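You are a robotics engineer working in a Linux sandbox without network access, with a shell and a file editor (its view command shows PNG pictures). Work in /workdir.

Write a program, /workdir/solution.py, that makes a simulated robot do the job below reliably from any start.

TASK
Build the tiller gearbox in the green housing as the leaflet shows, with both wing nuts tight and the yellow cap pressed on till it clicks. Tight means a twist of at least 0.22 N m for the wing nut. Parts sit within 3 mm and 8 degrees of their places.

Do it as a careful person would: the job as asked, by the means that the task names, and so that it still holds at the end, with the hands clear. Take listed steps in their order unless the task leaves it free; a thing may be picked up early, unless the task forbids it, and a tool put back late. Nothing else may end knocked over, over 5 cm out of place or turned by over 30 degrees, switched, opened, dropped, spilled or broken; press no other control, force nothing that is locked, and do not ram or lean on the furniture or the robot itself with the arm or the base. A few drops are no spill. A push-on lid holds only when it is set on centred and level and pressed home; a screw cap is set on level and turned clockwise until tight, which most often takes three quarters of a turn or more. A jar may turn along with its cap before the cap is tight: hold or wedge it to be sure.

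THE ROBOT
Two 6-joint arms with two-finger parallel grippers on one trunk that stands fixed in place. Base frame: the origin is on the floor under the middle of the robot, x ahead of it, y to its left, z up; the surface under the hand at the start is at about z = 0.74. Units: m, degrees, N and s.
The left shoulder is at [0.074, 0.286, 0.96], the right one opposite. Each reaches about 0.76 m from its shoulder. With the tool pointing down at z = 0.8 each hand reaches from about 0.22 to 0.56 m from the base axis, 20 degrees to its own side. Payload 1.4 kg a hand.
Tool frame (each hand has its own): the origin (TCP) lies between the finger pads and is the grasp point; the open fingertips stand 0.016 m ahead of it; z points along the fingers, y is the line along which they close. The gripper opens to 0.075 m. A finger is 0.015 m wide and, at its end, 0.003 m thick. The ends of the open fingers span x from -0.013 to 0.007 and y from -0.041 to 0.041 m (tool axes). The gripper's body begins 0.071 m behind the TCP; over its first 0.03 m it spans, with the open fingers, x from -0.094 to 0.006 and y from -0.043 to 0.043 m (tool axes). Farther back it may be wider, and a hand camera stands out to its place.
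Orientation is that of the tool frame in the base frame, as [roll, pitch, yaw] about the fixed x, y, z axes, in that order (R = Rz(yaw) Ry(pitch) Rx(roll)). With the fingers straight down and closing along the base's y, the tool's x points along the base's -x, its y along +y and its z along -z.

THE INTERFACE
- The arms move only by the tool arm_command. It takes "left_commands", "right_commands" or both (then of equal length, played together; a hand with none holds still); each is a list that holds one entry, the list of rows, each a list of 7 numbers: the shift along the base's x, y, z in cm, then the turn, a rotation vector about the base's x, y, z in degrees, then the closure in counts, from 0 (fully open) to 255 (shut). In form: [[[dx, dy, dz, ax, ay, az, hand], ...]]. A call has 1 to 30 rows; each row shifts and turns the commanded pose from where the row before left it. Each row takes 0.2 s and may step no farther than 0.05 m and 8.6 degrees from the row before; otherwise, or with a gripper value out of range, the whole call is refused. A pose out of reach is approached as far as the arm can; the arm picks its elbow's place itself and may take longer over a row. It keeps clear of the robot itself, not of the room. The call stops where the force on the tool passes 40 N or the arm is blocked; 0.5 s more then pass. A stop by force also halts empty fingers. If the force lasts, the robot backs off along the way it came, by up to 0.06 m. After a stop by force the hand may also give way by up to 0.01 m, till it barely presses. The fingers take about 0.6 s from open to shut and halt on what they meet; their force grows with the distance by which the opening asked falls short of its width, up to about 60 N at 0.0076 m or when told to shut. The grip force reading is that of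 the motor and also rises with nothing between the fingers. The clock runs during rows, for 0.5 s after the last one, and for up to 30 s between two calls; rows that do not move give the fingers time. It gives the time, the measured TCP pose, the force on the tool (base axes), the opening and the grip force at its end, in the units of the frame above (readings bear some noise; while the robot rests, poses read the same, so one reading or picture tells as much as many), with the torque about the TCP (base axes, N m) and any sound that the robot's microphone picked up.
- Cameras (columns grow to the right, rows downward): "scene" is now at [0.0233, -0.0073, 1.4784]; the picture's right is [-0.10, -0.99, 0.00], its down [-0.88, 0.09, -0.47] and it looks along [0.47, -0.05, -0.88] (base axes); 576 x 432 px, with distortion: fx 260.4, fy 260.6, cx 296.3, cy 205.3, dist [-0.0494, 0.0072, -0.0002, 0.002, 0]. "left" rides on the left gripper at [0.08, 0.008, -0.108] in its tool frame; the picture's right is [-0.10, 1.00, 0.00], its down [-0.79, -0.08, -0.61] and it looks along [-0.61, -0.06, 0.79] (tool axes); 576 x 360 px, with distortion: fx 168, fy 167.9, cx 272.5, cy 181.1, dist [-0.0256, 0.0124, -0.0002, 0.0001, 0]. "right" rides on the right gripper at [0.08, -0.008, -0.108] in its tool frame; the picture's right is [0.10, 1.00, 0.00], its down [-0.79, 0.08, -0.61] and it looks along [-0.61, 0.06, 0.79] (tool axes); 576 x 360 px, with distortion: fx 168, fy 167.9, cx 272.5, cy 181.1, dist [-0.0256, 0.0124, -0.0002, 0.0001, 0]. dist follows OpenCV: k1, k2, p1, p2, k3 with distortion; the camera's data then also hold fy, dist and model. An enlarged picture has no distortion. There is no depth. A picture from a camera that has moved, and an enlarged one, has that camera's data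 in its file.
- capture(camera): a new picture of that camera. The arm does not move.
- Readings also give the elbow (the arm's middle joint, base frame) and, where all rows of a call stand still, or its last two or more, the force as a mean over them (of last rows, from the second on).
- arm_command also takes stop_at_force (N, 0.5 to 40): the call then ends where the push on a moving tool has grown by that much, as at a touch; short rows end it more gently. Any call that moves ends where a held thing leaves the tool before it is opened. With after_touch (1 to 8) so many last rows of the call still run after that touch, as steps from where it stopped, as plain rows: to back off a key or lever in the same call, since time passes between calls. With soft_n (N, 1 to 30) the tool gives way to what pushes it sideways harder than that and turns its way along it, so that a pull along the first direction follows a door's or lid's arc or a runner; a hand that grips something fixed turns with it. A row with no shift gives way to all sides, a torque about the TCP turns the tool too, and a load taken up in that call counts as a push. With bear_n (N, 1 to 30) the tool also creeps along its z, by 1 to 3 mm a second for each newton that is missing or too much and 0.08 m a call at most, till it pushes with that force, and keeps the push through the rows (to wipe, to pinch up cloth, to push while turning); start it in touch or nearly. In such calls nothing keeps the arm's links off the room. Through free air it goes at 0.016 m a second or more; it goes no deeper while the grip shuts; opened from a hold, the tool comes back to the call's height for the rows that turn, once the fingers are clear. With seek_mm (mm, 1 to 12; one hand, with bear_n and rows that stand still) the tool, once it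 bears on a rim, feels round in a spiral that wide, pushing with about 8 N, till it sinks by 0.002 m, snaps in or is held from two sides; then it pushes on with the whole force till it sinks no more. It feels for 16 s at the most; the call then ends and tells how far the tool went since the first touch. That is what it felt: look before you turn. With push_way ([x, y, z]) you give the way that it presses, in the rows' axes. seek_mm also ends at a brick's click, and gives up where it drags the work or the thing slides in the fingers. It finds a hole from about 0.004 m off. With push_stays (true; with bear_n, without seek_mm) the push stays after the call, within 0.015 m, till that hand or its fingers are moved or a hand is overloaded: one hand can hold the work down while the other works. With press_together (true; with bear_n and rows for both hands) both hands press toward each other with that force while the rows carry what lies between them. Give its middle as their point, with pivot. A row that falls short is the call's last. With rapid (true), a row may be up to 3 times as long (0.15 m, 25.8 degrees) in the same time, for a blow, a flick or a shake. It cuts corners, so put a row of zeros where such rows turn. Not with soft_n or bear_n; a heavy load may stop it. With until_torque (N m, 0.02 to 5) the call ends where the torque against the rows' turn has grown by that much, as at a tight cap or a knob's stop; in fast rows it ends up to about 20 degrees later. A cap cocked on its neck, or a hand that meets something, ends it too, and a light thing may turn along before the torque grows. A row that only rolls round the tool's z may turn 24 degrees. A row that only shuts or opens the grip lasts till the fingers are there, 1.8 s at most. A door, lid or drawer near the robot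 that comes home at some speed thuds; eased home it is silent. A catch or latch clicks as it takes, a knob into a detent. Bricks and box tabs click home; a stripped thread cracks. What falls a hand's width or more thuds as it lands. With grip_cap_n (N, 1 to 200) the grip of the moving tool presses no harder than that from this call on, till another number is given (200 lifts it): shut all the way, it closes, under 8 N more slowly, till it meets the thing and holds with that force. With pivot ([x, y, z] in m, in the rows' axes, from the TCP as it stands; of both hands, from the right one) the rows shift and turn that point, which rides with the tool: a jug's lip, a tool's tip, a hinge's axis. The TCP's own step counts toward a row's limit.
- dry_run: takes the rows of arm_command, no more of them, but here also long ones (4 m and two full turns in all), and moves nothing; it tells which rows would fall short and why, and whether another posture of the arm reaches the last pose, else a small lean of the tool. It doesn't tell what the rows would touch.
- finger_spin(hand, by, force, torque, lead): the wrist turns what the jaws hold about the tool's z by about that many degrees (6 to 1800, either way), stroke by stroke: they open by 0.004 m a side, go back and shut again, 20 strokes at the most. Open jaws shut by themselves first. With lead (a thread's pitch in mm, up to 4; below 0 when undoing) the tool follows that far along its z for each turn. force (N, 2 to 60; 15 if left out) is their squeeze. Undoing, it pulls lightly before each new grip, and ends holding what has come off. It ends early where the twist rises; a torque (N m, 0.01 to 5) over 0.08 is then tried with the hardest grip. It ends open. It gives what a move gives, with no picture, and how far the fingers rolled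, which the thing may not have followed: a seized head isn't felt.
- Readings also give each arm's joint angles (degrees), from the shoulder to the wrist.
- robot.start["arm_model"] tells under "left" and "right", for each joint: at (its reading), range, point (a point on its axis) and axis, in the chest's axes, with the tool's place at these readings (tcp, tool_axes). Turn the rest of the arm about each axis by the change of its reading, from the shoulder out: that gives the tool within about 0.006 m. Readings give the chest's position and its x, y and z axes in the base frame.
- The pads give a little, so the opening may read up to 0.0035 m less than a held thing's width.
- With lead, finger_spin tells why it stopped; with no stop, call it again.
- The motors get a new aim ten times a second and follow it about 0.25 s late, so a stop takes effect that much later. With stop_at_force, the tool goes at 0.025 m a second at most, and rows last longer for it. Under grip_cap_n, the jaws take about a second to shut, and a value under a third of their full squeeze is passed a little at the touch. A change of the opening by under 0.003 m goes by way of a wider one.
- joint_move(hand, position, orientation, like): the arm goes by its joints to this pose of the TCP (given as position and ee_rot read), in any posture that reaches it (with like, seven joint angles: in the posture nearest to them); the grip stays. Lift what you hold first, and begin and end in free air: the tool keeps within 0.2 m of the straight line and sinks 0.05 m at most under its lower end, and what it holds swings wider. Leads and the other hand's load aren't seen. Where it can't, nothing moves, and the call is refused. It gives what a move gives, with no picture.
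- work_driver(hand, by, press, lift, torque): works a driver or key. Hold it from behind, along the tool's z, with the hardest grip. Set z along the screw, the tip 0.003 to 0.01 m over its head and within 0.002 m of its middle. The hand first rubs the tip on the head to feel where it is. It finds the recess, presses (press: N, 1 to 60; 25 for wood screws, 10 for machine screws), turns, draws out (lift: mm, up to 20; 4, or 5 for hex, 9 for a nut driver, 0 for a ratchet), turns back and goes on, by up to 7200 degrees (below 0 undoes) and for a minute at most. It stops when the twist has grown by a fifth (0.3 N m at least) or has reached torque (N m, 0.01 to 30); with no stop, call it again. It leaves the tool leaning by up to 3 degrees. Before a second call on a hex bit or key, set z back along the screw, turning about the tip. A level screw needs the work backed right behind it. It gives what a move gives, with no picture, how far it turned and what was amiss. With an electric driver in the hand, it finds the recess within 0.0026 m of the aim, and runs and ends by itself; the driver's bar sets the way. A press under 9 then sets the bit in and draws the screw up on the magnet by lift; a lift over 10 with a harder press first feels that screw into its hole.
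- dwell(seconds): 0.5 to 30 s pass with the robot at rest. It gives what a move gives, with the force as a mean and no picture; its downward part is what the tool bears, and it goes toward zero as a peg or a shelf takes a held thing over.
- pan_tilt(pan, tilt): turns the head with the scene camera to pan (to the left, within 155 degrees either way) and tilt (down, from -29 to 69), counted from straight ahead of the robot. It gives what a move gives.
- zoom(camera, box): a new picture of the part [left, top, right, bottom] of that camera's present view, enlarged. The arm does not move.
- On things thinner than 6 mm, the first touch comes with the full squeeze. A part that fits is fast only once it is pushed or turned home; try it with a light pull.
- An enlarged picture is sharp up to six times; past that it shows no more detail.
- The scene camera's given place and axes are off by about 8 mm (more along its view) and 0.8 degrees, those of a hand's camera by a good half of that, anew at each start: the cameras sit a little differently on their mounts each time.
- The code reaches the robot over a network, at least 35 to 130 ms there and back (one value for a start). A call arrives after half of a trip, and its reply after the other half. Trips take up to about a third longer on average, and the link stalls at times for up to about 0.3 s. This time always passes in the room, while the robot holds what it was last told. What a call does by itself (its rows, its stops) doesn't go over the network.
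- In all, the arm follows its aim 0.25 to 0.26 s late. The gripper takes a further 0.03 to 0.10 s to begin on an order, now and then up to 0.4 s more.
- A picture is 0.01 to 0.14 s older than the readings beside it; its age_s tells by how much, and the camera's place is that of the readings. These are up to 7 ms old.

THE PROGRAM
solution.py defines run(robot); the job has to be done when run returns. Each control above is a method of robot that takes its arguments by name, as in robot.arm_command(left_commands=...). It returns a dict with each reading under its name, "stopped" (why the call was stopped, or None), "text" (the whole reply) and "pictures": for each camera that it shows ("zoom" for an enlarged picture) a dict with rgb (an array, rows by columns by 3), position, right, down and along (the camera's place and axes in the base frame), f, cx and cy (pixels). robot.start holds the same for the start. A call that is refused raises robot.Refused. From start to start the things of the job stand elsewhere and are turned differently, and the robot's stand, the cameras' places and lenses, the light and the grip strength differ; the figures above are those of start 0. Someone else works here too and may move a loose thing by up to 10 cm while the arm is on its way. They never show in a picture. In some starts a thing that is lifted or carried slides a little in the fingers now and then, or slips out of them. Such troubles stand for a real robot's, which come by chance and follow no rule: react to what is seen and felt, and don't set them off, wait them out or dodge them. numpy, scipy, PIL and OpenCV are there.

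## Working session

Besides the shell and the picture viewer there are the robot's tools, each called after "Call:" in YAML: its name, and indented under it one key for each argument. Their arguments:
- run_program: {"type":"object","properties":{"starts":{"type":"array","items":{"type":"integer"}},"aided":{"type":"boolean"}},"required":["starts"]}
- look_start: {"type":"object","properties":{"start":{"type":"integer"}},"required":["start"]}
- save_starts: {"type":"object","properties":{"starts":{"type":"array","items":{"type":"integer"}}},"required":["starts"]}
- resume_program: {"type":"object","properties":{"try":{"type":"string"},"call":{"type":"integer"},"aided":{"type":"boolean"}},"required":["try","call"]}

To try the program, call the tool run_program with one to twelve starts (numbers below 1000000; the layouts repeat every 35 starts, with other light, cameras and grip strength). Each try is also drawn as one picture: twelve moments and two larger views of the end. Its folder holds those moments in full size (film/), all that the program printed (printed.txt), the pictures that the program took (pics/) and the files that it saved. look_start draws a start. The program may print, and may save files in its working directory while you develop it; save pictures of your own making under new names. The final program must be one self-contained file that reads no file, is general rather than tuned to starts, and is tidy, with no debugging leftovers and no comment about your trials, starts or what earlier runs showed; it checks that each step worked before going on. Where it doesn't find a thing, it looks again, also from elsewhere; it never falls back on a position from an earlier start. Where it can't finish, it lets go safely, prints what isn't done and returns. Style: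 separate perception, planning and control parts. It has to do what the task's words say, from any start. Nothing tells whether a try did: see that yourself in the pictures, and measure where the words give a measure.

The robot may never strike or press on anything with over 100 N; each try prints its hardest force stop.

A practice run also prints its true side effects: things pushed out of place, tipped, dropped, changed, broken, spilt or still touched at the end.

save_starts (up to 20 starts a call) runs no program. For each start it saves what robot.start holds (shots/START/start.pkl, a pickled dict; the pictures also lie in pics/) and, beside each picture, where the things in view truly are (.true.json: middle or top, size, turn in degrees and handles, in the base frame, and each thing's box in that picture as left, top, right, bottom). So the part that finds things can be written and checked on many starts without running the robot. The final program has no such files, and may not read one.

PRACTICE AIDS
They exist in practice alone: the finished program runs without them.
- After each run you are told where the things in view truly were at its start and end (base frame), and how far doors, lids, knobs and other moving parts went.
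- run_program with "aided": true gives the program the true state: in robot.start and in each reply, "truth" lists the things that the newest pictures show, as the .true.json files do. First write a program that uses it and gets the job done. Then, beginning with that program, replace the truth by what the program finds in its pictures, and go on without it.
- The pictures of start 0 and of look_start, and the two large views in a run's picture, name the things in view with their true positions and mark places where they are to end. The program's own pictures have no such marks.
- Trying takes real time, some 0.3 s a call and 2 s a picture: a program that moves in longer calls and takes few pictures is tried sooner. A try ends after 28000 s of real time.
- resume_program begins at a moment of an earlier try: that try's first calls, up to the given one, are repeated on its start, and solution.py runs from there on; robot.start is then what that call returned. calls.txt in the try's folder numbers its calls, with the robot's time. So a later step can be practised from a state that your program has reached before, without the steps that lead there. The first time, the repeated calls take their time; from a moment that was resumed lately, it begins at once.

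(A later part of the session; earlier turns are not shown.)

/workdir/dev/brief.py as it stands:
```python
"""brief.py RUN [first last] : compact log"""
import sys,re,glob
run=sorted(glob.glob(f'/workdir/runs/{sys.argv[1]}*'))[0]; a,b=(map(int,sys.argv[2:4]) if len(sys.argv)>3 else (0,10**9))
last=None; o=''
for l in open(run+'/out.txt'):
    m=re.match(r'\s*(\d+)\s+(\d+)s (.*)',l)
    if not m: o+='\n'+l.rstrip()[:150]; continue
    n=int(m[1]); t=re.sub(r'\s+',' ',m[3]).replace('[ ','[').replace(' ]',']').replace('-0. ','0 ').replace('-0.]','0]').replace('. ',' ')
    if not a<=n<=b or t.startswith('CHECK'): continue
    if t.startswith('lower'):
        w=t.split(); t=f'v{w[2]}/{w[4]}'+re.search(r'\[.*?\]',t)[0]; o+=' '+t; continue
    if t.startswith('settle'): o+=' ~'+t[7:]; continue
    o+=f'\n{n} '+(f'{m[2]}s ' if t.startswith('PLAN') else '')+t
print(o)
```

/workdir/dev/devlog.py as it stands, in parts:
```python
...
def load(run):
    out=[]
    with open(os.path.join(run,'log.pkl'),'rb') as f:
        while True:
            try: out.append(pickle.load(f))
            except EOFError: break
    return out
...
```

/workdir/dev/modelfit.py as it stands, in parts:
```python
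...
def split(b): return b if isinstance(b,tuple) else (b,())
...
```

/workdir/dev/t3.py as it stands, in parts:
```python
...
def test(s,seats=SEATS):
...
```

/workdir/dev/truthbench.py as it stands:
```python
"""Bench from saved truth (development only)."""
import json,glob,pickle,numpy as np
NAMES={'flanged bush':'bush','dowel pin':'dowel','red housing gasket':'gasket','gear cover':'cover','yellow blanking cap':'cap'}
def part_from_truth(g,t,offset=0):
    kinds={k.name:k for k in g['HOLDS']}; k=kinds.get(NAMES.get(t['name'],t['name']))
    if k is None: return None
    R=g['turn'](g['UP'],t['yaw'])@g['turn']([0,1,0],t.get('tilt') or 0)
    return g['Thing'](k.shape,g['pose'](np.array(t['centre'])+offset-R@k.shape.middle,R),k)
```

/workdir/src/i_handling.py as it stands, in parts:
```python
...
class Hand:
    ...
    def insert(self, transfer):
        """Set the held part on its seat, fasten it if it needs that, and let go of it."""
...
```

```bash
cd /workdir; python3 dev/brief.py 024_start3 | cut -c1-230
```

```text
13 housing [0.423 0.028 0.74] -90.1 leaflet 0.78 [-0.025 0.306 0.13] 3
30 stock gasket 0.78 [0.304 0.329 0.758] t0; cover 0.75 [0.496 0.333 0.762] t0; wing nut 0.62 [0.288 0.032 0.75] t1; wing nut 0.56 [0.29 0.126 0.75] t1; dowel 0.71 [0.211 -0.033 0.752] t1; dowel 0.79 [0.23 0.028 0.752] t1; bush 0.
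30 69s PLAN input bush left cost 0.7 bush [0.241 0.104 0.751] lean 0 
32 fix 0.79 1060 [-10.5 2 -1.4 -0.3 2 -0.3] [0.21 0.26 0.56 0.37 0.41 0.18]
34 fix 0.80 911 [-0.3 -0.6 0.9 0 0 0] [0.3 0.24 0.5 0.23 0.24 0.18]
36 fix 0.77 829 [-0.1 3.8 -0.1 0.1 -0.3 0.1] [0.13 0.33 0.59 0.29 0.33 0.14]
38 find bush 0.66 310 [-1.9 -0.4 0.8 0.3 -0.4 0.] ~[-0.3 -0.3 0.5]
40 gripped 24.5 of 25.6
42 held bush 0.62 270 [-0.6 0.2 0.4 -0.4 0.8 0]
44 held bush 0.63 270 [0.1 0 -0.1 0.2 0.2 0]
45 fix 0.80 552 [0.5 2.7 0.6 0.2 -0.2 0.] [0.15 0.23 0.36 0.26 0.29 0.16] ~[1.3 -0.3 -0.3] ~[-0.7 0.4 -1.4] ~[0.7 -0.6 0.6] ~[0.4 -0.1 -0.5]
50 held bush 0.65 270 [0.1 0.1 -0.1 -0.3 0.1 0.]
51 fix 0.78 551 [-1.3 -1.3 0.1 0.1 -0.1 -0.2] [0.15 0.23 0.33 0.24 0.28 0.16] v12.9/10.2[-1.6 0.5] v6.4/3.2[-2.7 2.3] v-0.3/-3.8[-2.4 1.7]
56 fix 0.75 673 [0.3 0.9 0 0 0 0.2] [0.15 0.18 0.33 0.22 0.26 0.15]
56 check 0.62 292 [-0.1 0.5 0.7 -0.6 0 0]
56 148s PLAN middle bush right cost 0.7 bush [0.423 -0.215 0.76] lean 1 
60 fix 0.82 1010 [-9.6 8.6 2.1 2.4 1.8 -2.2] [0.26 0.25 0.57 0.32 0.38 0.19]
62 fix 0.83 852 [2.2 1 1.1 0 -0.1 -0.4] [0.29 0.26 0.5 0.21 0.24 0.17]
64 fix 0.77 797 [1.9 -1.9 -0.5 -0.2 -0.4 -0.1] [0.13 0.38 0.6 0.29 0.32 0.14]
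66 find bush 0.71 299 [-2.1 -0.4 -0.3 0.1 1 0] ~[-0.9 -0.4 0.5]
68 gripped 24.6 of 25.6
70 held bush 0.69 270 [0.2 0.2 0.9 -0.4 0 0.]
72 held bush 0.68 269 [0.2 0 -0.5 0 -0.2 0.]
73 fix 0.82 594 [-1.6 4.7 1.3 0.6 -0.1 0.] [0.14 0.23 0.31 0.27 0.34 0.16] ~[0.8 1.5 -1.2] ~[1.1 0.3 1.2] ~[-1.2 -1.5 -1.8] ~[0.1 0.8 1.7]
78 held bush 0.69 269 [0.1 0 0 0 0.2 0]
79 fix 0.81 552 [0.4 -1.1 0.1 0 0 -0.1] [0.13 0.22 0.3 0.28 0.35 0.16] v9.7/8.5[0.3 -0.6] v5.2/1.5[-0.1 -1.1] v0.0/-5.5[0 -0.9]
84 fix 0.81 611 [-1.2 1.8 0.4 0.2 0 0.1] [0.13 0.18 0.31 0.25 0.31 0.15]
84 check 0.72 293 [0.3 0.2 -0.3 -0.8 0.3 0.]
84 226s PLAN output bush right cost 1.8 bush [0.581 -0.166 0.751] lean 20 
86 find bush 0.72 315 [1.2 -4.2 -0.6 -0.7 -0.1 0.]
88 find bush 0.75 316 [-0.2 2.4 0.3 0.2 -0.1 0.] ~[0.3 0.2 2.4]
90 gripped 24.5 of 25.6
93 held bush 0.72 276 [0.4 0.2 0.6 -0.3 0.2 0.1]
95 held bush 0.73 277 [0.1 0 -0.1 0 0.1 0]
96 fix 0.84 598 [-0.3 2 0.8 0.3 0 -0.1] [0.16 0.2 0.24 0.25 0.26 0.17] ~[-0.8 -0.6 -2.8] ~[0.5 1.1 -0.3] ~[-0.5 -0.6 -1.5] ~[0.4 -0.6 -0.5]
101 held bush 0.74 277 [0.2 0 -0.3 0 0 0]
102 fix 0.85 593 [0.8 -0.7 0.6 0.1 0 -0.1] [0.16 0.19 0.21 0.22 0.24 0.17] v12.3/11.2[-0.2 -1.1] v5.6/4.2[-0.2 -0.8] v1.0/-2.8[0.7 -0.2] v0.4/-9.8[0.9 -0.8]
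108 fix 0.84 470 [-1 1.1 0.2 0 0.1 0.2] [0.24 0.32 0.37 0.24 0.25 0.2]
108 check 0.79 285 [-0.4 0 0.2 -0.4 0 0]
108 291s PLAN input pinion right cost 1.7 input pinion [0.275 -0.277 0.79] lean 20 
110 find input pinion 0.64 233 [0.8 -5.7 -2.4 -0.4 0.3 -0.4]
112 find input pinion 0.65 232 [0.6 0.3 0.2 0 -0.1 0.2] ~[-0.7 0.7 0.6]
114 gripped 11.2 of 11.9
116 held input pinion 0.60 197 [0.2 -0.2 0.1 0.2 0.3 -0.3]
118 held input pinion 0.66 197 [0 0 -0.1 0.1 0 0.3]
119 fix 0.81 598 [-0.4 1.8 1.4 0.2 -0.1 -0.3] [0.2 0.25 0.36 0.29 0.34 0.19] ~[3.6 1.5 2.7] ~[0.6 0.2 -0.3]
122 held input pinion 0.70 197 [0 0.1 0 -0.1 -0.1 -0.1]
123 fix 0.81 595 [0.6 -0.9 0.2 -0.2 -0.1 -0.2] [0.2 0.25 0.35 0.27 0.33 0.19] v18.2/17.3[0 0.9] v12.6/10.3[0.1 0.3] v6.4/3.3[-0.3 -0.2] v-0.2/-3.7[-0.3 0.2]
129 fix 0.82 474 [0.4 -0.2 0.5 0.1 0.1 -0.1] [0.39 0.41 0.66 0.47 0.4 0.34]
129 check 0.73 229 [0.5 -0.6 0.6 0.1 0 29.6]
129 343s PLAN double gear left cost 2.5 double gear [0.565 0.054 0.773] lean 25 
132 find double gear 0.60 383 [0.3 -4.6 0.7 -0.3 0.1 -0.2] ~[0 0.5 0.1]
134 gripped 11.5 of 11.9
137 held double gear 0.58 339 [-0.6 0.4 0.3 -0.7 0.3 -0.5]
139 held double gear 0.51 340 [0.3 -0.3 -0.5 0.4 0.2 -0.1]
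140 fix 0.75 462 [-0.4 -0.8 0.3 0.2 0.2 -0.1] [0.15 0.32 0.38 0.39 0.37 0.19] ~[-0.7 -0.5 -3.4] ~[-0.5 0.3 -1.6] ~[-1.4 0 -1.9] ~[0.1 0 -0.2]
145 held double gear 0.48 338 [0.1 0 -0.3 -0.1 0 -0.1]
146 fix 0.76 498 [0.3 -0.7 0.3 0.1 0.1 0.] [0.15 0.29 0.33 0.32 0.33 0.19] v19.7/16.5[-1.2 -0.8] v12.3/9.5[-1.7 0.7] v5.7/2.5[-2.3 -0.5] v0.0/-4.5[-2.4 1.2]
152 fix 0.80 557 [0 1.5 -0.4 0.2 0.2 0.2] [0.15 0.31 0.35 0.27 0.32 0.19]
152 check 0.58 304 [-0.7 -0.4 0.5 -0.2 0.2 11.7]
152 small wheel [0.33, 0.31, 0.31, 0.32, 0.42, 0.42] 182
152 411s PLAN output gear right cost 0.7 output gear [0.327 -0.1 0.785] lean 0 
155 find output gear 0.59 457 [-1.2 -2.3 -3.5 -0.1 0.8 0.3]
157 find output gear 0.64 432 [0.9 -0.1 0.2 0 0 -0.2] ~[0.9 1.6 2.] ~[0.3 -0.3 0.]
160 gripped 11.3 of 11.9
163 held output gear 0.65 353 [1.5 0.1 0.2 0 0.3 -0.1]
165 held output gear 0.64 352 [0.2 0.1 -0.2 -0.2 0.1 0]
166 fix 0.83 470 [-0.4 2.2 0.8 0.3 -0.2 0.1] [0.17 0.29 0.42 0.41 0.35 0.18] ~[4.2 4.6 0.8] ~[0.6 3.6 0.6] ~[0.3 1.7 0.6] ~[0.4 0.7 1.1]
171 held output gear 0.63 354 [-0.2 0 0.2 0 -0.1 0.]
172 fix 0.83 503 [0.4 -0.6 -0.4 0 -0.2 -0.1] [0.16 0.28 0.39 0.38 0.34 0.16] v16.4/15.7[0.1 -0.4] v9.3/8.7[0.6 0.9] v4.0/1.7[-0.3 0.5] v-2.0/-5.3[-0.7 -0.2]
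178 fix 0.83 472 [-0.1 0.1 -0.2 0.1 -0.1 0.] [0.24 0.42 0.61 0.4 0.36 0.22]
178 check 0.63 399 [0.5 0.1 -1.6 0.3 0.4 11.2]
178 480s PLAN far dowel left cost 0.8 dowel [0.23 0.028 0.752] lean 4 
181 find dowel 0.58 132 [-2.3 1.9 9.7 -1.8 0.5 0]
183 find dowel 0.52 132 [1.1 -3.8 -8 0.7 0.2 0] ~[-0.3 0.9 -0.2]
185 gripped 8.4 of 10.0
187 held dowel 0.60 77 [-1.6 -0.1 2 -0.8 4 -0.1]
189 held dowel 0.59 79 [1.2 0.4 -1.3 -0.2 0.8 0]
190 fix 0.72 566 [2.8 0.8 0.2 -0.5 -0.1 0.1] [0.17 0.36 0.38 0.33 0.39 0.17] ~[0.6 0.1 -3.] ~[-0.7 -0.3 -1.]
193 held dowel 0.62 79 [0.1 0 -0.2 0.1 -0.1 0.]
194 fix 0.71 535 [-0.7 -1.4 0.2 -0.4 0.3 -0.1] [0.17 0.4 0.37 0.34 0.39 0.19] v9.7/7.5[-0.3 0.3] v1.6/0.5[-0.5 0.7] v-0.9/-6.5[-0.3 1.]
199 fix 0.71 506 [0.9 0.7 0.2 -0.2 0.1 0.1] [0.17 0.46 0.47 0.37 0.36 0.19]
199 check 0.58 98 [0.5 -0.4 -0.2 0.4 -0.4 0]
199 535s PLAN near dowel right cost 1.1 dowel [0.211 -0.033 0.752] lean 11 
202 find dowel 0.67 132 [-1.4 -3.2 2.2 0.3 0.5 0] ~[-0.3 0.7 -0.3]
204 gripped 8.5 of 10.0
206 held dowel 0.55 69 [-0.5 0.2 0.5 -0.9 0.2 -0.2]
208 held dowel 0.61 72 [0.2 -0.3 -0.4 1.9 0.2 0.3]
209 fix 0.78 675 [3.6 0.3 1.7 0.4 -1 -0.1] [0.14 0.27 0.27 0.28 0.28 0.12] ~[-0.6 -1.6 -3.6] ~[1.7 1 1.3] ~[0.9 0.1 -0.4] ~[-0.8 -0.3 -1.1]
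214 held dowel 0.61 73 [-0.3 0.1 0.5 -0.2 0.2 0]
215 fix 0.82 654 [-1.5 -0.2 0.4 0 -0.1 0.1] [0.14 0.29 0.26 0.29 0.3 0.12] v9.2/7.0[-0.3 0.2] v2.1/-0.0[0.8 -0.6] v-0.9/-7.0[-0.5 -0.9]
220 fix 0.80 492 [0 0.8 1 0 -0.3 0.2] [0.16 0.42 0.44 0.42 0.34 0.15]
220 check 0.72 104 [0.5 -0.4 1.4 -0.2 0.5 0]
220 608s PLAN gasket left cost 1.0 gasket [0.304 0.329 0.758] lean 0 
225 find gasket 0.77 392 [-4.8 1.7 -3 1.4 0.7 -0.2] ~[-0.2 -0.6 -0.2]
227 gripped 7.8 of 8.9
229 held gasket 0.69 306 [-0.3 0.2 -0.2 -0.2 0 -0.1]
231 held gasket 0.71 305 [0 0 -0.4 0.6 0.4 -0.1]
232 fix 0.71 350 [-1.2 -2 1.9 0.1 -0.4 -0.1] [0.3 0.55 0.63 0.46 0.45 0.25] ~[1.6 1.1 0.4 1.9 1.1 0.8] ~[1.2 -0.2 -0.3 0.5 -0.2 0.1] ~[-0.7 1.2 -0.7 -0.8 1.2 -2.] ~[0.4 0.8 -0.1 1 0.8 -0.4]
237 held gasket 0.71 303 [-0.1 -0.1 -0.2 0.1 -0.2 0.1]
238 fix 0.68 320 [-0.2 2.4 -0.8 0.4 -0.2 0.2] [0.31 0.6 0.66 0.53 0.55 0.3] v33.6/31.5[-0.7 0.9] v27.3/24.5[-1.5 1.1] v20.7/17.5[-2.3 0.5] v17.0/10.5[-2.7 0.4]
242 held up at 17.0
244 held gasket 0.69 304 [0 0 -1 -1.3 0.5 0.]
245 fix 0.75 269 [-0.9 -0.6 0.5 0.1 0.1 -0.2] [0.32 0.43 0.54 0.59 0.6 0.35] v20.7/17.7[-2.6 -0.5] v16.9/10.7[-2.2 0.3]
247 held up at 16.9
249 held gasket 0.69 303 [0 0 -0.4 -1.2 0.5 0]
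250 fix 0.76 261 [-0.2 0.4 0.2 0.2 0 0.1] [0.34 0.46 0.54 0.57 0.59 0.34] v18.9/16.5[-2.5 -0.4] v12.4/9.5[-1.7 0.2] v5.8/2.5[-1.6 0.4] v4.8/-4.5[-2.5 0.7]
256 fix 0.66 265 [-0.3 0.6 0.1 0.2 0.1 0.] [0.27 0.46 0.6 0.5 0.57 0.25]
256 check 0.70 263 [0.3 -0.7 -0.3 -0.2 0.2 -0.3]
256 729s PLAN cover left cost 0.8 cover [0.496 0.333 0.762] lean 5 
258 find cover 0.73 774 [0.9 2 -1.9 0.9 0.3 0.1]
260 find cover 0.73 760 [-0.5 -0.8 0.4 0.2 0.1 -0.2] ~[1.8 -0.3 1.7] ~[1.2 0.1 -0.1]
263 gripped 27.5 of 27.6
266 held cover 0.67 720 [-0.5 -0.1 0.7 0.3 0 -0.1]
268 held cover 0.67 722 [0 0 0.1 0.1 0.1 0.]
269 fix 0.65 457 [-1.1 -2 -0.9 -0.1 2.6 0.] [0.28 0.47 1.47 0.55 0.62 0.2]
270 witness 0.74 0.68 785 [-0.1 0.1 -0.1] [0.2 0.3 0.7 -0.4 -0.4 0] [0.78 0.19 1.25 0.54 0.6 0.37] ~[0.9 -0.4 -2.9 0.8 -0.4 -2.1] ~[-0.2 -1 0.2 -0.1 -1 1.] ~[-0.1 -0.2 0.1 -0.2 -0.2 0]
274 held cover 0.66 722 [0 0 0 0 0 0]
275 fix 0.71 450 [0.4 0.2 0 0 0 0.1] [0.25 0.5 1.11 0.46 0.55 0.18]
276 witness 0.74 0.67 783 [-0.1 0.1 -0.2] [0.6 0.3 -0.2 -0.1 -0.5 -0.1] [0.8 0.19 1.29 0.55 0.63 0.37] v41.6/39.6[-1.3 -0.1] v34.5/32.6[-0.2 -0.6] v28.0/25.6[-1.1 -1.] v21.2/18.6[-0.8 -0.3] v15.1/11.6[-1.3 0.] v7.4/4.6[-1.5 0.3] v
286 fix 0.64 366 [-0.9 -1 -0.2 -0.1 0 -0.1] [0.24 0.36 0.54 0.31 0.55 0.21]
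286 check 0.68 638 [0.5 -0.8 -0.7 -0.2 0.2 -0.1]
286 851s PLAN left wing nut left cost 2.1 wing nut [0.29 0.126 0.75] lean 9 
288 find wing nut 0.59 259 [0 2 -0.7 -0.2 0.8 0.4] ~[1.4 -1.4 1.1] ~[-0.3 -0.2 0]
291 gripped 15.2 of 16.0
293 held wing nut 0.48 226 [-0.9 0.2 1.1 -0.1 -0.9 0.5]
296 held wing nut 0.47 227 [-0.7 -0.2 0.9 0.3 -0.3 -0.2]
297 fix 0.60 566 [3.5 1.7 -0.8 -0.2 -0.4 0.1] [0.28 0.3 0.67 0.37 0.36 0.28] ~[0.6 2.1 -2.5] ~[0.8 0 0.1]
300 held wing nut 0.47 225 [0.7 0.1 -0.8 -0.1 0.3 0.1]
301 fix 0.60 507 [-0.2 -0.1 -0.1 -0.3 -0.1 -0.1] [0.32 0.3 0.67 0.37 0.34 0.32] v9.7/6.6[-1.4 -0.6] v9.2/-0.4[-1.3 0.2]
304 swing to 187: 187 turned 0 w 15.2 [-8.3 4.2 -2.4] [1.7 -1 3.3] [0 0.01 0.02]
305 pull: rose 8.3 [-1.1 0.4 0.2]
306 swing to 0: 0 turned 187 w 15.2 [-0.4 1.5 -12.6] [0.3 0 -1.] [-0.05 0 -0.02] ~[0 -0.2 0.]
308 held wing nut 0.47 227 [-0.1 0 0.2 0 0 0.]
309 fix 0.60 496 [0.1 0 -0.3 -0.2 -0.2 0] [0.32 0.32 0.66 0.38 0.35 0.32] v7.9/5.4[-0.2 0.8] v7.6/-1.6[-0.3 0.8]
312 swing to 187: 186 turned 0 w 15.2 [-0.8 0.5 0.3] [3.2 -2 3.] [-0.05 0.21 0.07]
313 pull: rose 0.8 [1 -0.5 -4.8]
314 swing to 7: 7 turned 186 w 50.2 [-0.2 -0.2 -1.3] [-2 1.5 -1.6] [0 -0.02 -0.03]
315  nut 0.54 [0.2 -0.7 8.4] lag 0
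316 swing to 187: 187 turned 186 w 15.1 [0.4 2.1 -0.9] [-2.4 0.2 1.3] [-0.05 0.17 0.11]
317 swing to 6: 6 turned 366 w 50.0 [-0.6 1.6 -2.4] [-0.8 -0.1 -1.2] [-0.05 -0.03 0.]
318  nut 0.52 [0 0.1 8.] lag 1
319 swing to 187: 186 turned 365 w 15.2 [-0.7 0.3 -1.9] [2.4 -1.6 2.4] [0.07 0.15 0.01]
320 swing to 6: 6 turned 545 w 50.3 [-2.5 1.7 -3.1] [1.6 -1.2 -0.1] [0.05 -0.04 -0.01]
321  nut 0.53 [-0.1 -0.8 7.8] lag 0
322 swing to 187: 186 turned 544 w 15.4 [-0.5 0.6 -1.9] [-2.4 0.4 0.3] [0.09 0.12 0.06]
323 swing to 6: 6 turned 725 w 50.2 [-1.4 3.3 -2.1] [3.3 -2 -0.4] [-0.04 0.02 -0.02]
324  nut 0.54 [0.4 -0.7 6.6] lag 0
325 swing to 187: 186 turned 725 w 15.2 [-0.6 -0.1 -1.3] [-3.7 1 1.7] [0.05 0.09 0.07]
326 swing to 5: 6 turned 905 w 50.2 [-1.7 1 -3.2] [3.2 -1.9 0.7] [0 0.04 -0.04]
327  nut 0.49 [0.7 -0.2 5.3] lag -0
328 swing to 187: 187 turned 905 w 15.1 [0.1 2.3 -2.3] [3.6 -1.6 2.7] [0.07 0.33 0.03]
329 swing to 7: 7 turned 1086 w 50.2 [-1 1.9 -1.9] [-3.1 1.4 -0.7] [-0.05 -0.05 -0.03]
330  nut 0.55 [-0.4 -0.7 5.] lag 1
331 swing to 187: 186 turned 1085 w 14.9 [-0.1 2.1 -1.7] [1.9 -1.4 2.4] [-0.01 0.17 0.01]
332 swing to 5: 5 turned 1264 w 50.2 [-0.9 1.8 -2.] [-3.2 1.5 0.] [0 0 -0.04]
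333  nut 0.54 [0.1 -0.9 4.6] lag 0
334 swing to 187: 186 turned 1264 w 14.9 [0.1 2.6 -1.7] [1.8 -0.9 1.9] [0.01 0.06 0.07]
335 swing to 6: 6 turned 1445 w 50.3 [-0.6 0.6 -1.8] [-3.5 0.8 0.1] [-0.07 -0.02 -0.04]
336  nut 0.54 [0.3 -0.1 3.6] lag 1
337 swing to 187: 187 turned 1445 w 15.2 [-0.1 2.2 -1.7] [3.1 -1.7 1.8] [-0.03 0.15 0.1]
338 swing to 6: 6 turned 1625 w 50.0 [-1.1 2.8 -2.2] [-0.2 0.9 -0.7] [-0.05 0.01 -0.01]
339  nut 0.54 [-0.8 -1.8 3.4] lag 1
340 swing to 187: 186 turned 1625 w 15.1 [-0.8 0.7 -1.5] [1.4 -1.4 2.1] [0.05 0.16 0.05]
341 swing to 5: 5 turned 1805 w 50.4 [-0.7 1.7 -2.5] [-3 0.7 0.3] [-0.08 -0.02 -0.03]
342  nut 0.52 [0 -0.8 2.8] lag 0
343 swing to 187: 187 turned 1804 w 15.1 [-0.4 1.3 -1.3] [-1.3 -1.2 1.] [0.03 0.11 0.05]
344 swing to 6: 6 turned 1985 w 50.1 [-1.7 1.5 -2.4] [-3 1.5 -0.2] [-0.01 -0.09 -0.04]
345  nut 0.52 [0 -0.8 2.3] lag 1
346 swing to 187: 186 turned 1985 w 15.1 [-0.4 0.9 -0.1] [-1.3 -0.9 1.1] [0.07 0.02 0.12]
347 swing to 5: 6 turned 2165 w 50.5 [-1.3 3.5 -2.4] [2.5 -1.4 -0.4] [-0.03 0.02 -0.06]
348  nut 0.50 [0.1 -0.8 1.5] lag 1
349 HEARD None stopped in row 5 (left hand): the torque grew by the amount asked; the commanded pose is n
349 swing to 187: 30 turned 2164 w 14.2 [-0.4 1.7 -2.8] [1.3 0.9 1.9] [-0.01 -0.03 -0.12]
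350 swing to 29: 29 turned 2189 w 50.2 [-0.7 1.1 -2.4] [-1.7 0 0.5] [0.05 0.03 -0.01]
351  nut 0.23 [0.9 -0.5 -1.4] lag -27
351 nut trouble the wing nut is not on its stud
353 fix 0.63 733 [-0.7 -2.1 0.5 -0.2 0.1 -0.2] [0.25 0.19 0.44 0.3 0.28 0.24] ~[3.3 0.8 1.5] ~[-1.1 0.3 0.4]
356 swing to 29: 29 turned 2189 w 50.2 [-0.4 1.8 -0.4] [-3 1.1 0.1] [0 0.05 -0.01]
357  nut 0.49 [0.1 -0.1 1.2] lag 16
358 swing to 13: 13 turned 2173 w 50.2 [-1.1 1.6 -0.3] [1.4 -0.2 0.] [0.03 -0.02 -0.02]
359  nut 0.30 [0.3 0 -0.7] lag 0
359 nut trouble the wing nut is not on its stud
361 fix 0.60 641 [0.9 0.9 -0.5 0 -0.2 0] [0.27 0.26 0.55 0.32 0.31 0.26] ~[1.9 0.8 1.4] ~[0.8 0.9 0.5]
364 swing to 13: 13 turned 2173 w 50.2 [0.5 0.5 -0.5] [-1.4 0 -0.5] [0 -0.01 0.01]
365  nut 0.53 [0 -1.1 1.7] lag 0
366 swing to 187: 170 turned 2172 w 19.2 [-0.3 2.4 -1.2] [-4 -1 1.] [-0.4 -0.41 2.9]
367 swing to 80: 80 turned 2330 w 50.2 [0 1.8 -3.] [0.2 -0.3 0.4] [0.04 0.02 -0.03]
368  nut 0.50 [-1 -0.1 0.8] lag 40
369 swing to 40: 40 turned 2289 w 50.2 [-0.9 1.6 -0.5] [-1.5 0.5 -0.7] [-0.05 -0.05 -0.04]
370  nut 0.56 [-0.1 0.2 1.2] lag 1
371 HEARD None stopped in row 5 (left hand): the torque grew by the amount asked; the commanded pose is n
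371 swing to 70: 40 turned 2289 w 36.7 [0.7 0.5 -0.4] [0.1 -0.1 0.] [-0.03 -0.04 0.06]
373 fix 0.63 477 [-0.8 -1.4 0.1 -0.1 0 -0.2] [0.61 0.23 0.78 0.4 0.44 0.43]
373 check 0.52 264 [0.3 -0.2 0.2 0.6 -1.9 -0.8]
373 1129s PLAN right wing nut right cost 1.7 wing nut [0.288 0.032 0.75] lean 5 
376 find wing nut 0.52 257 [-1 0.7 0.4 -1.9 1.3 0.4] ~[2.3 2.3 1.] ~[0.1 0.1 0.1]
379 gripped 14.1 of 16.0
381 held wing nut 0.50 195 [-1.1 0 -0.6 1.3 -0.2 8.2]
383 held wing nut 0.48 195 [-1.1 0 1.2 -0.2 -0.6 0.3]
384 fix 0.59 847 [2.6 -1.3 -1.8 -0.2 -0.5 0] [0.14 0.35 0.41 0.22 0.21 0.14] ~[-0.3 0.1 -2.4] ~[-0.8 1.2 -0.1] ~[-0.7 -0.6 -0.4] ~[-0.6 0.4 -0.5]
389 held wing nut 0.52 196 [-0.2 0 0.2 0.3 -0.6 0.1]
390 fix 0.59 791 [-0.1 0.5 0.4 0.1 -0.2 0.1] [0.14 0.36 0.39 0.23 0.21 0.14] v7.0/5.8[-0.1 -0.1] v6.6/-1.2[-0.3 0.1]
393 swing to 187: 186 turned 0 w 14.0 [0.2 0.1 1.7] [-2.5 -0.6 1.7] [-0.03 -0.1 0.1]
394 pull: rose 1.1 [0.5 0.1 -5.7]
395 swing to 30: 30 turned 186 w 50.2 [-1.1 0.8 -0.1] [2.2 1.7 -0.1] [-0.07 0.01 -0.05]
396  nut 0.51 [-0.6 1 6.5] lag 0
397 swing to 187: 186 turned 186 w 15.1 [1.3 -1.7 1.2] [3.8 2.2 0.8] [-0.17 0.23 0.07]
398 swing to 6: 6 turned 342 w 50.3 [-0.7 2.6 0.2] [2.9 2.6 -0.7] [-0.01 0.04 -0.01]
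399  nut 0.56 [0 1 6.1] lag 1
400 swing to 187: 186 turned 341 w 15.3 [2.1 -2.4 1.8] [-1.9 -0.6 0.] [-0.12 -0.01 0.11]
401 swing to 5: 5 turned 522 w 50.2 [-0.3 1.9 0.1] [2.6 1.6 0.] [0 0.02 -0.03]
402  nut 0.54 [-0.4 0.8 5.5] lag 1
403 swing to 187: 186 turned 521 w 15.3 [1.3 -1.7 1.2] [3.2 2 -0.2] [-0.2 0.11 0.04]
404 swing to 5: 5 turned 702 w 50.3 [-1 1.6 0.1] [0.6 0.5 0.1] [-0.03 0.01 -0.02]
405  nut 0.52 [0.2 0.1 4.5] lag 1
406 swing to 187: 186 turned 701 w 15.2 [1.2 -1.7 0.1] [4.4 3.2 -0.2] [-0.17 0.04 0.06]
407 swing to 6: 6 turned 882 w 50.0 [-0.6 2 -0.1] [1.6 1.9 0.5] [0.01 0 -0.03]
408  nut 0.54 [-0.4 0.9 4.1] lag 1
409 swing to 187: 186 turned 882 w 15.4 [1.4 -2 0.6] [4.6 2.4 2.2] [-0.28 0.16 0.1]
410 swing to 6: 6 turned 1062 w 50.4 [-0.9 2.8 0.5] [-1.1 -0.8 0.] [-0.03 -0.04 -0.03]
411  nut 0.59 [-0.3 0.2 3.2] lag 2
412 swing to 187: 186 turned 1060 w 15.3 [1.7 -2 0.7] [-2.2 0.9 -0.9] [-0.01 -0.08 0.07]
413 swing to 4: 4 turned 1240 w 50.2 [-0.2 1.3 0.1] [-2.5 -2 -0.8] [0 -0.08 -0.03]
414  nut 0.55 [0.3 -0.3 2.7] lag 1
415 swing to 187: 186 turned 1239 w 15.1 [1.5 -1.5 0.5] [-0.3 0.5 0.7] [-0.07 0.07 0.02]
416 swing to 5: 5 turned 1422 w 50.1 [-0.1 2.7 0.8] [-2.1 -1.1 -0.8] [-0.01 -0.06 -0.02]
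417  nut 0.61 [-0.5 -0.1 2.5] lag 1
418 swing to 187: 186 turned 1421 w 15.1 [1.9 -1.9 1.2] [-3.3 -1.2 -0.8] [-0.16 0.03 0.06]
419 swing to 5: 5 turned 1602 w 50.3 [-0.3 3.5 0.9] [-3.5 -2 -0.1] [0 -0.06 -0.04]
420  nut 0.60 [-0.2 -0.3 1.8] lag 1
421 swing to 187: 186 turned 1601 w 15.2 [1.3 -1.8 1.3] [2.8 1.6 1.] [-0.13 0.07 0.06]
422 swing to 5: 5 turned 1781 w 50.1 [0.6 2.2 0.5] [-1.4 -1.5 -0.4] [0.05 -0.02 -0.03]
423  nut 0.60 [-0.1 0.6 1.3] lag 1
424 swing to 187: 186 turned 1780 w 15.0 [1.2 -1.6 1.1] [-2 -0.6 0.5] [-0.12 0.07 0.05]
425 swing to 5: 6 turned 1962 w 50.2 [-1 1.5 0.1] [2.9 2.5 -0.4] [-0.05 0.04 -0.02]
426  nut 0.62 [0.1 0.6 1.4] lag 1
427 swing to 187: 186 turned 1961 w 15.2 [1 -1.6 0.2] [3.8 2.8 0.3] [-0.12 0.29 0.1]
428 swing to 5: 5 turned 2142 w 49.9 [-0.5 0.9 0.1] [4 2.4 0.1] [-0.02 0.03 -0.05]
429  nut 0.61 [0.7 0 1.2] lag 0
430 HEARD None stopped in row 6 (right hand): the torque grew by the amount asked; the commanded pose is 
430 swing to 187: 63 turned 2142 w 14.5 [1.6 4.6 0.3] [-0.1 1 1.3] [-0.1 -0.02 -0.06]
431 swing to 62: 62 turned 2199 w 50.3 [-1.8 0.2 -2.1] [-0.7 -0.3 -0.1] [-0.03 0.01 -0.05]
432  nut 0.44 [-0.2 -0.2 -0.3] lag 21
433 swing to 41: 41 turned 2178 w 50.3 [-2 1 1.2] [-2.5 -2.2 -0.1] [0.01 -0.05 -0.05]
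434  nut 0.62 [-0.5 -1.2 1.5] lag -1
435 swing to 71: 68 turned 2179 w 14.2 [0.7 2.4 1.] [0.1 -0.8 0.6] [0.01 0.06 0.29]
436 swing to 69: 68 turned 2206 w 50.2 [-2.4 -1.4 -2.7] [1.3 1.5 0.3] [-0.05 0.02 0.08]
437  nut 0.47 [-0.1 -2.4 1.4] lag 24
438 swing to 45: 45 turned 2182 w 50.2 [-2.3 -0.2 0.6] [5 3.4 0.2] [-0.04 0.09 -0.03]
439  nut 0.64 [-0.2 0.2 1.3] lag 2
440 swing to 187: 171 turned 2180 w 19.6 [-0.3 -0.4 1.] [6.7 0.9 1.2] [-0.16 0.47 2.5]
441 swing to 80: 80 turned 2307 w 50.1 [-4.2 -1.7 -4.3] [1.8 1.2 0.] [-0.05 0 -0.05]
442  nut 0.28 [-0.2 -0.6 0.1] lag 36
442 nut trouble the wing nut is not on its stud
444 fix 0.65 666 [-0.6 -0.7 -0.6 -0.3 0.3 -0.2] [0.13 0.41 0.48 0.29 0.24 0.15] ~[-0.1 -0.1 1.2]
446 swing to 80: 80 turned 2307 w 50.1 [-0.1 -0.4 -0.2] [0.2 0.5 0.1] [-0.01 0 0.02]
447  nut 0.57 [0.2 -1.5 1.4] lag 36
448 swing to 44: 44 turned 2271 w 50.1 [-0.3 2.1 2.5] [0.5 -0.9 -0.3] [0.01 -0.04 -0.07]
449  nut 0.57 [0 -0.1 0.8] lag -1
450 swing to 74: 73 turned 2272 w 32.4 [2.7 3.9 2.4] [-0.5 -1.2 0.9] [0.01 0.14 -0.05]
451 swing to 74: 74 turned 2301 w 50.3 [1.7 3.3 1.7] [-0.3 -0.1 -0.2] [0 0.01 0.]
452  nut 0.60 [0.1 -0.9 1.1] lag 30
453 swing to 44: 44 turned 2271 w 50.3 [0.4 2.1 2.9] [-1.7 -1.4 -0.3] [0.02 0 -0.04]
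454  nut 0.58 [0.2 -0.7 0.8] lag -1
455 HEARD None stopped in row 5 (right hand): the torque grew by the amount asked; the commanded pose is 
455 swing to 74: 44 turned 2271 w 36.7 [-1.1 2.8 3.] [0.8 0.4 -0.3] [-0.01 0 0.06]
457 fix 0.67 619 [2.3 -1.7 -0.1 -0.2 -0.5 -0.1] [0.29 0.36 0.65 0.39 0.35 0.25]
457 check 0.67 265 [-0.3 -0.9 0.2 -0.6 -0.1 -0.3]
457 1375s PLAN cap right cost 5.1 cap [0.649 -0.273 0.745] lean 35 
459 find cap 0.63 249 [0.4 0.4 -0.8 -0.3 0 0] ~[-0.6 0.1 -0.5]
461 gripped 32.9 of 34.0
464 held cap 0.53 207 [-1.2 0.1 0.3 0.2 -0.3 -0.1]
466 held cap 0.55 208 [0.1 0 -0.2 0 0 0]
467 fix 0.67 901 [-0.3 1.8 0.8 0.4 0.4 -0.2] [0.19 0.16 0.25 0.2 0.23 0.16] ~[-1 0.1 -2.7] ~[0.1 -0.4 -1.4]
470 held cap 0.60 208 [0.2 0 -0.2 0 0.1 0.]
471 fix 0.65 854 [-0.7 0.4 -0.2 0 0.2 0.1] [0.2 0.16 0.25 0.2 0.23 0.17] v9.9/7.5[-1.1 -1.] v8.2/0.5[-1.8 -1.9]
473 held up at 8.2 ~[-1.3 -0.3 -1.7] ~[0.7 0.7 1.1] ~[0 -0.6 -0.2]
477 held cap 0.60 207 [0 0 0 0 0 0.]
478 fix 0.65 849 [0 0.6 0.3 0.1 0 -0.1] [0.2 0.16 0.26 0.19 0.23 0.17] v9.3/5.5[-0.5 -1.3] v8.1/-1.5[-1 -2.]
480 held up at 8.1 ~[0 0.1 0.8] v7.6/4.7[-0.3 -0.7] v0.8/-2.3[-0.5 0.3] v0.8/-9.3[-0.7 0.2]
485 press 8.0 [-0.7 0 6.8]
486 HEARD snap None
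486 press 16.0 [-0.6 0.5 8.8]
487 press 24.0 [-1.7 0.4 12.4]
489 fix 0.63 719 [-0.7 0.8 0.6 0 0 0.] [0.33 0.18 0.28 0.17 0.32 0.22]
489 check 0.71 244 [0.7 -0.5 0.2 0.3 0.1 0]
```

```bash
cd /workdir; mkdir -p keep; cp -r src keep/src_024
cat > dev/raw.py <<'E'
"""raw.py RUN n... : rows and reply of calls"""
import sys,glob,numpy as np; sys.path.insert(0,'/workdir/dev')
from devlog import load
np.set_printoptions(precision=2,suppress=True,linewidth=200)
L=load(sorted(glob.glob(f'/workdir/runs/{sys.argv[1]}*'))[0])
for n in map(int,sys.argv[2:]):
    _,name,kw,r,dt=L[n]; side='left' if 'left_commands' in kw else 'right'
    print('==',n,name,{k:v for k,v in kw.items() if 'commands' not in k},'t %.1f'%(r['t']-L[n-1][3].get('t',0)),'dt %.1f'%dt)
    for row in kw.get(side+'_commands',[[]])[0]: print('  ',np.array(row))
    print('  ',r['stopped'],'|',r[side+'_ft_force'],r[side+'_ft_torque'],r[side+'_gripper_width'],r[side+'_joint angles'],r.get('heard'))
    print('  ',[l for l in r['text'].split('\n') if not l.startswith(('left_','right_','t:','chest','head'))])
E
python3 dev/raw.py 024_start3 349 366 371 435 440 450 455 | cut -c1-400
```

```text
== 349 arm_command {'rapid': True, 'until_torque': 0.3} t 637.1 dt 4.7
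   [-0.    0.    0.   -0.01 -0.01 -0.51 85.  ]
   [  0.   0.   0.   0.   0.   0. 255.]
   [ -0.1    0.06  -0.35  -0.43  -0.21 -18.16 255.  ]
   [ -0.07   0.09  -0.    -0.42  -0.2  -18.15 255.  ]
   [ -0.04   0.11  -0.    -0.42  -0.2  -18.15 255.  ]
   [ -0.     0.12  -0.01  -0.42  -0.2  -18.13 255.  ]
   [  0.03   0.11  -0.01  -0.42  -0.19 -18.12 255.  ]
   [  0.06   0.09  -0.01  -0.42  -0.19 -18.11 255.  ]
   [  0.09   0.07  -0.01  -0.43  -0.18 -18.1  255.  ]
   [  0.1    0.04  -0.01  -0.43  -0.18 -18.08 255.  ]
   [  0.11   0.    -0.01  -0.43  -0.18 -18.07 255.  ]
   [  0.1   -0.03  -0.    -0.44  -0.18 -18.07 255.  ]
   stopped in row 5 (left hand): the torque grew by the amount asked; the commanded pose is now the measured one | [1.3, 0.9, 1.9] [-0.01, -0.03, -0.12] 0.0142 [23.5, 35.5, 0.0, 91.8, 50.3, 97.5, 67.6] None
   ["left joints allow a turn about the tool's z of: [190.0, -40.0]", 'stopped in row 5 (left hand): the torque grew by the amount asked; the commanded pose is now the measured one']
== 366 arm_command {'rapid': True, 'until_torque': 0.3} t 666.7 dt 9.0
   [ 0.   -0.   -0.    0.01  0.    0.32 85.  ]
   [  0.   0.   0.   0.   0.   0. 255.]
   [ -0.08   0.1   -0.35  -0.45  -0.15 -19.37 255.  ]
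   [ -0.04   0.12  -0.    -0.45  -0.14 -19.37 255.  ]
   [ -0.     0.13  -0.01  -0.44  -0.14 -19.36 255.  ]
   [  0.04   0.12  -0.01  -0.44  -0.13 -19.35 255.  ]
   [  0.07   0.1   -0.01  -0.45  -0.13 -19.34 255.  ]
   [  0.1    0.07  -0.01  -0.45  -0.12 -19.33 255.  ]
   [  0.12   0.03  -0.01  -0.45  -0.12 -19.32 255.  ]
   [  0.12  -0.01  -0.01  -0.46  -0.12 -19.31 255.  ]
   [  0.11  -0.05  -0.    -0.46  -0.12 -19.3  255.  ]
   None | [-4.0, -1.0, 1.0] [-0.4, -0.41, 2.9] 0.0192 [26.3, 35.5, 0.0, 92.0, 50.0, 78.5, -68.8] None
   ["left joints allow a turn about the tool's z of: [30.0, -210.0]"]
== 371 arm_command {'rapid': True, 'until_torque': 0.3} t 674.0 dt 4.7
   [-0.    0.   -0.   -0.   -0.   -0.08 85.  ]
   [  0.   0.   0.   0.   0.   0. 255.]
   [ -0.01   0.01  -0.35  -0.06  -0.02  -2.5  255.  ]
   [ -0.     0.02  -0.    -0.06  -0.02  -2.5  255.  ]
   [ -0.     0.02  -0.    -0.06  -0.02  -2.5  255.  ]
   [ -0.     0.02  -0.    -0.06  -0.02  -2.5  255.  ]
   [ -0.     0.02  -0.    -0.06  -0.02  -2.5  255.  ]
   [ -0.     0.02  -0.    -0.06  -0.02  -2.5  255.  ]
   [ -0.     0.02  -0.    -0.06  -0.02  -2.5  255.  ]
   [ -0.     0.02  -0.    -0.06  -0.02  -2.5  255.  ]
   [ -0.     0.02  -0.    -0.06  -0.02  -2.5  255.  ]
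   [  0.     0.02  -0.    -0.06  -0.02  -2.5  255.  ]
   [  0.     0.02  -0.    -0.06  -0.02  -2.5  255.  ]
   [  0.     0.02  -0.    -0.06  -0.02  -2.5  255.  ]
   stopped in row 5 (left hand): the torque grew by the amount asked; the commanded pose is now the measured one | [0.1, -0.1, 0.0] [-0.03, -0.04, 0.06] 0.0367 [23.7, 36.0, 0.0, 91.5, 49.2, 96.9, 57.5] None
   ["left joints allow a turn about the tool's z of: [180.0, -60.0]", 'stopped in row 5 (left hand): the torque grew by the amount asked; the commanded pose is now the measured one']
== 435 arm_command {'rapid': True, 'until_torque': 0.3} t 812.7 dt 7.8
   [ 0.   -0.   -0.    0.01 -0.03  0.74 85.  ]
   [  0.   0.   0.   0.   0.   0. 255.]
   [ -0.01   0.01  -0.35  -0.02   0.09  -2.36 255.  ]
   [ -0.01   0.     0.    -0.02   0.09  -2.36 255.  ]
   [ -0.01   0.     0.    -0.02   0.09  -2.36 255.  ]
   [ -0.01   0.     0.    -0.02   0.09  -2.36 255.  ]
   [ -0.01   0.01   0.    -0.02   0.09  -2.36 255.  ]
   [ -0.01   0.01   0.    -0.02   0.09  -2.36 255.  ]
   [ -0.01   0.01   0.    -0.02   0.09  -2.36 255.  ]
   [ -0.01   0.01   0.    -0.02   0.09  -2.36 255.  ]
   [ -0.01   0.01   0.    -0.02   0.09  -2.36 255.  ]
   [ -0.01   0.01   0.    -0.02   0.09  -2.36 255.  ]
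   [ -0.01   0.01   0.    -0.02   0.09  -2.36 255.  ]
   [ -0.01   0.01   0.    -0.02   0.09  -2.36 255.  ]
   [ -0.01   0.01   0.    -0.02   0.09  -2.36 255.  ]
   None | [0.1, -0.8, 0.6] [0.01, 0.06, 0.29] 0.0142 [34.4, 45.4, 0.0, 75.7, 56.0, 86.0, -30.9] None
   ["right joints allow a turn about the tool's z of: [150.0, -90.0]"]
== 440 arm_command {'rapid': True, 'until_torque': 0.3} t 820.7 dt 5.7
   [ 0.   -0.   -0.    0.   -0.02  0.54 85.  ]
   [  0.   0.   0.   0.   0.   0. 255.]
   [ -0.08   0.05  -0.33  -0.12   0.67 -17.74 255.  ]
   [ -0.06   0.07   0.02  -0.11   0.66 -17.75 255.  ]
   [ -0.03   0.09   0.03  -0.1    0.66 -17.76 255.  ]
   [ -0.     0.1    0.03  -0.09   0.66 -17.77 255.  ]
   [  0.03   0.1    0.03  -0.08   0.67 -17.78 255.  ]
   [  0.06   0.09   0.03  -0.07   0.67 -17.79 255.  ]
   [  0.09   0.08   0.03  -0.06   0.68 -17.79 255.  ]
   [  0.1    0.05   0.02  -0.05   0.69 -17.8  255.  ]
   None | [6.7, 0.9, 1.2] [-0.16, 0.47, 2.5] 0.0196 [29.3, 41.1, 0.0, 83.1, 52.3, 92.6, 67.6] None
   ["right joints allow a turn about the tool's z of: [30.0, -210.0]"]
== 450 arm_command {'rapid': True, 'until_torque': 0.3} t 839.0 dt 8.1
   [ 0.   -0.   -0.    0.   -0.01  0.16 85.  ]
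   [  0.   0.   0.   0.   0.   0. 255.]
   [ -0.01   0.01  -0.35  -0.04   0.08  -2.31 255.  ]
   [ -0.01   0.01   0.    -0.04   0.08  -2.31 255.  ]
   [ -0.01   0.01   0.    -0.04   0.08  -2.31 255.  ]
   [ -0.01   0.01   0.    -0.04   0.08  -2.31 255.  ]
   [ -0.01   0.01   0.    -0.04   0.08  -2.31 255.  ]
   [ -0.01   0.01   0.    -0.04   0.08  -2.31 255.  ]
   [ -0.01   0.01   0.    -0.04   0.08  -2.31 255.  ]
   [ -0.01   0.01   0.    -0.04   0.08  -2.31 255.  ]
   [ -0.01   0.01   0.    -0.04   0.08  -2.31 255.  ]
   [ -0.01   0.01   0.    -0.04   0.08  -2.31 255.  ]
   [ -0.01   0.01   0.    -0.04   0.08  -2.32 255.  ]
   [ -0.01   0.01   0.    -0.04   0.08  -2.32 255.  ]
   [ -0.01   0.01   0.    -0.04   0.08  -2.32 255.  ]
   None | [-0.5, -1.2, 0.9] [0.01, 0.14, -0.05] 0.0324 [34.0, 45.5, 0.0, 76.0, 55.9, 86.2, -25.3] None
   ["right joints allow a turn about the tool's z of: [150.0, -90.0]"]
== 455 arm_command {'rapid': True, 'until_torque': 0.3} t 845.3 dt 3.3
   [-0.    0.    0.   -0.    0.   -0.06 85.  ]
   [  0.   0.   0.   0.   0.   0. 255.]
   [ -0.01   0.01  -0.35  -0.04   0.09  -2.49 255.  ]
   [ -0.01   0.01   0.    -0.04   0.09  -2.49 255.  ]
   [ -0.01   0.01   0.    -0.04   0.09  -2.49 255.  ]
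   [ -0.01   0.01   0.    -0.04   0.09  -2.49 255.  ]
   [ -0.01   0.01   0.    -0.04   0.09  -2.49 255.  ]
   [ -0.01   0.01   0.    -0.04   0.09  -2.49 255.  ]
   [ -0.01   0.01   0.    -0.04   0.09  -2.49 255.  ]
   [ -0.01   0.01   0.    -0.04   0.09  -2.49 255.  ]
   [ -0.01   0.01   0.    -0.04   0.09  -2.49 255.  ]
   [ -0.01   0.01   0.    -0.04   0.09  -2.49 255.  ]
   [ -0.01   0.01   0.    -0.04   0.09  -2.49 255.  ]
   [ -0.01   0.01   0.    -0.04   0.09  -2.49 255.  ]
   stopped in row 5 (right hand): the torque grew by the amount asked; the commanded pose is now the measured one | [0.8, 0.4, -0.3] [-0.01, 0.0, 0.06] 0.0367 [35.2, 44.0, 0.0, 78.6, 55.6, 84.6, -53.0] None
   ["right joints allow a turn about the tool's z of: [180.0, -60.0]", 'stopped in row 5 (right hand): the torque grew by the amount asked; the commanded pose is now the measured one']
```

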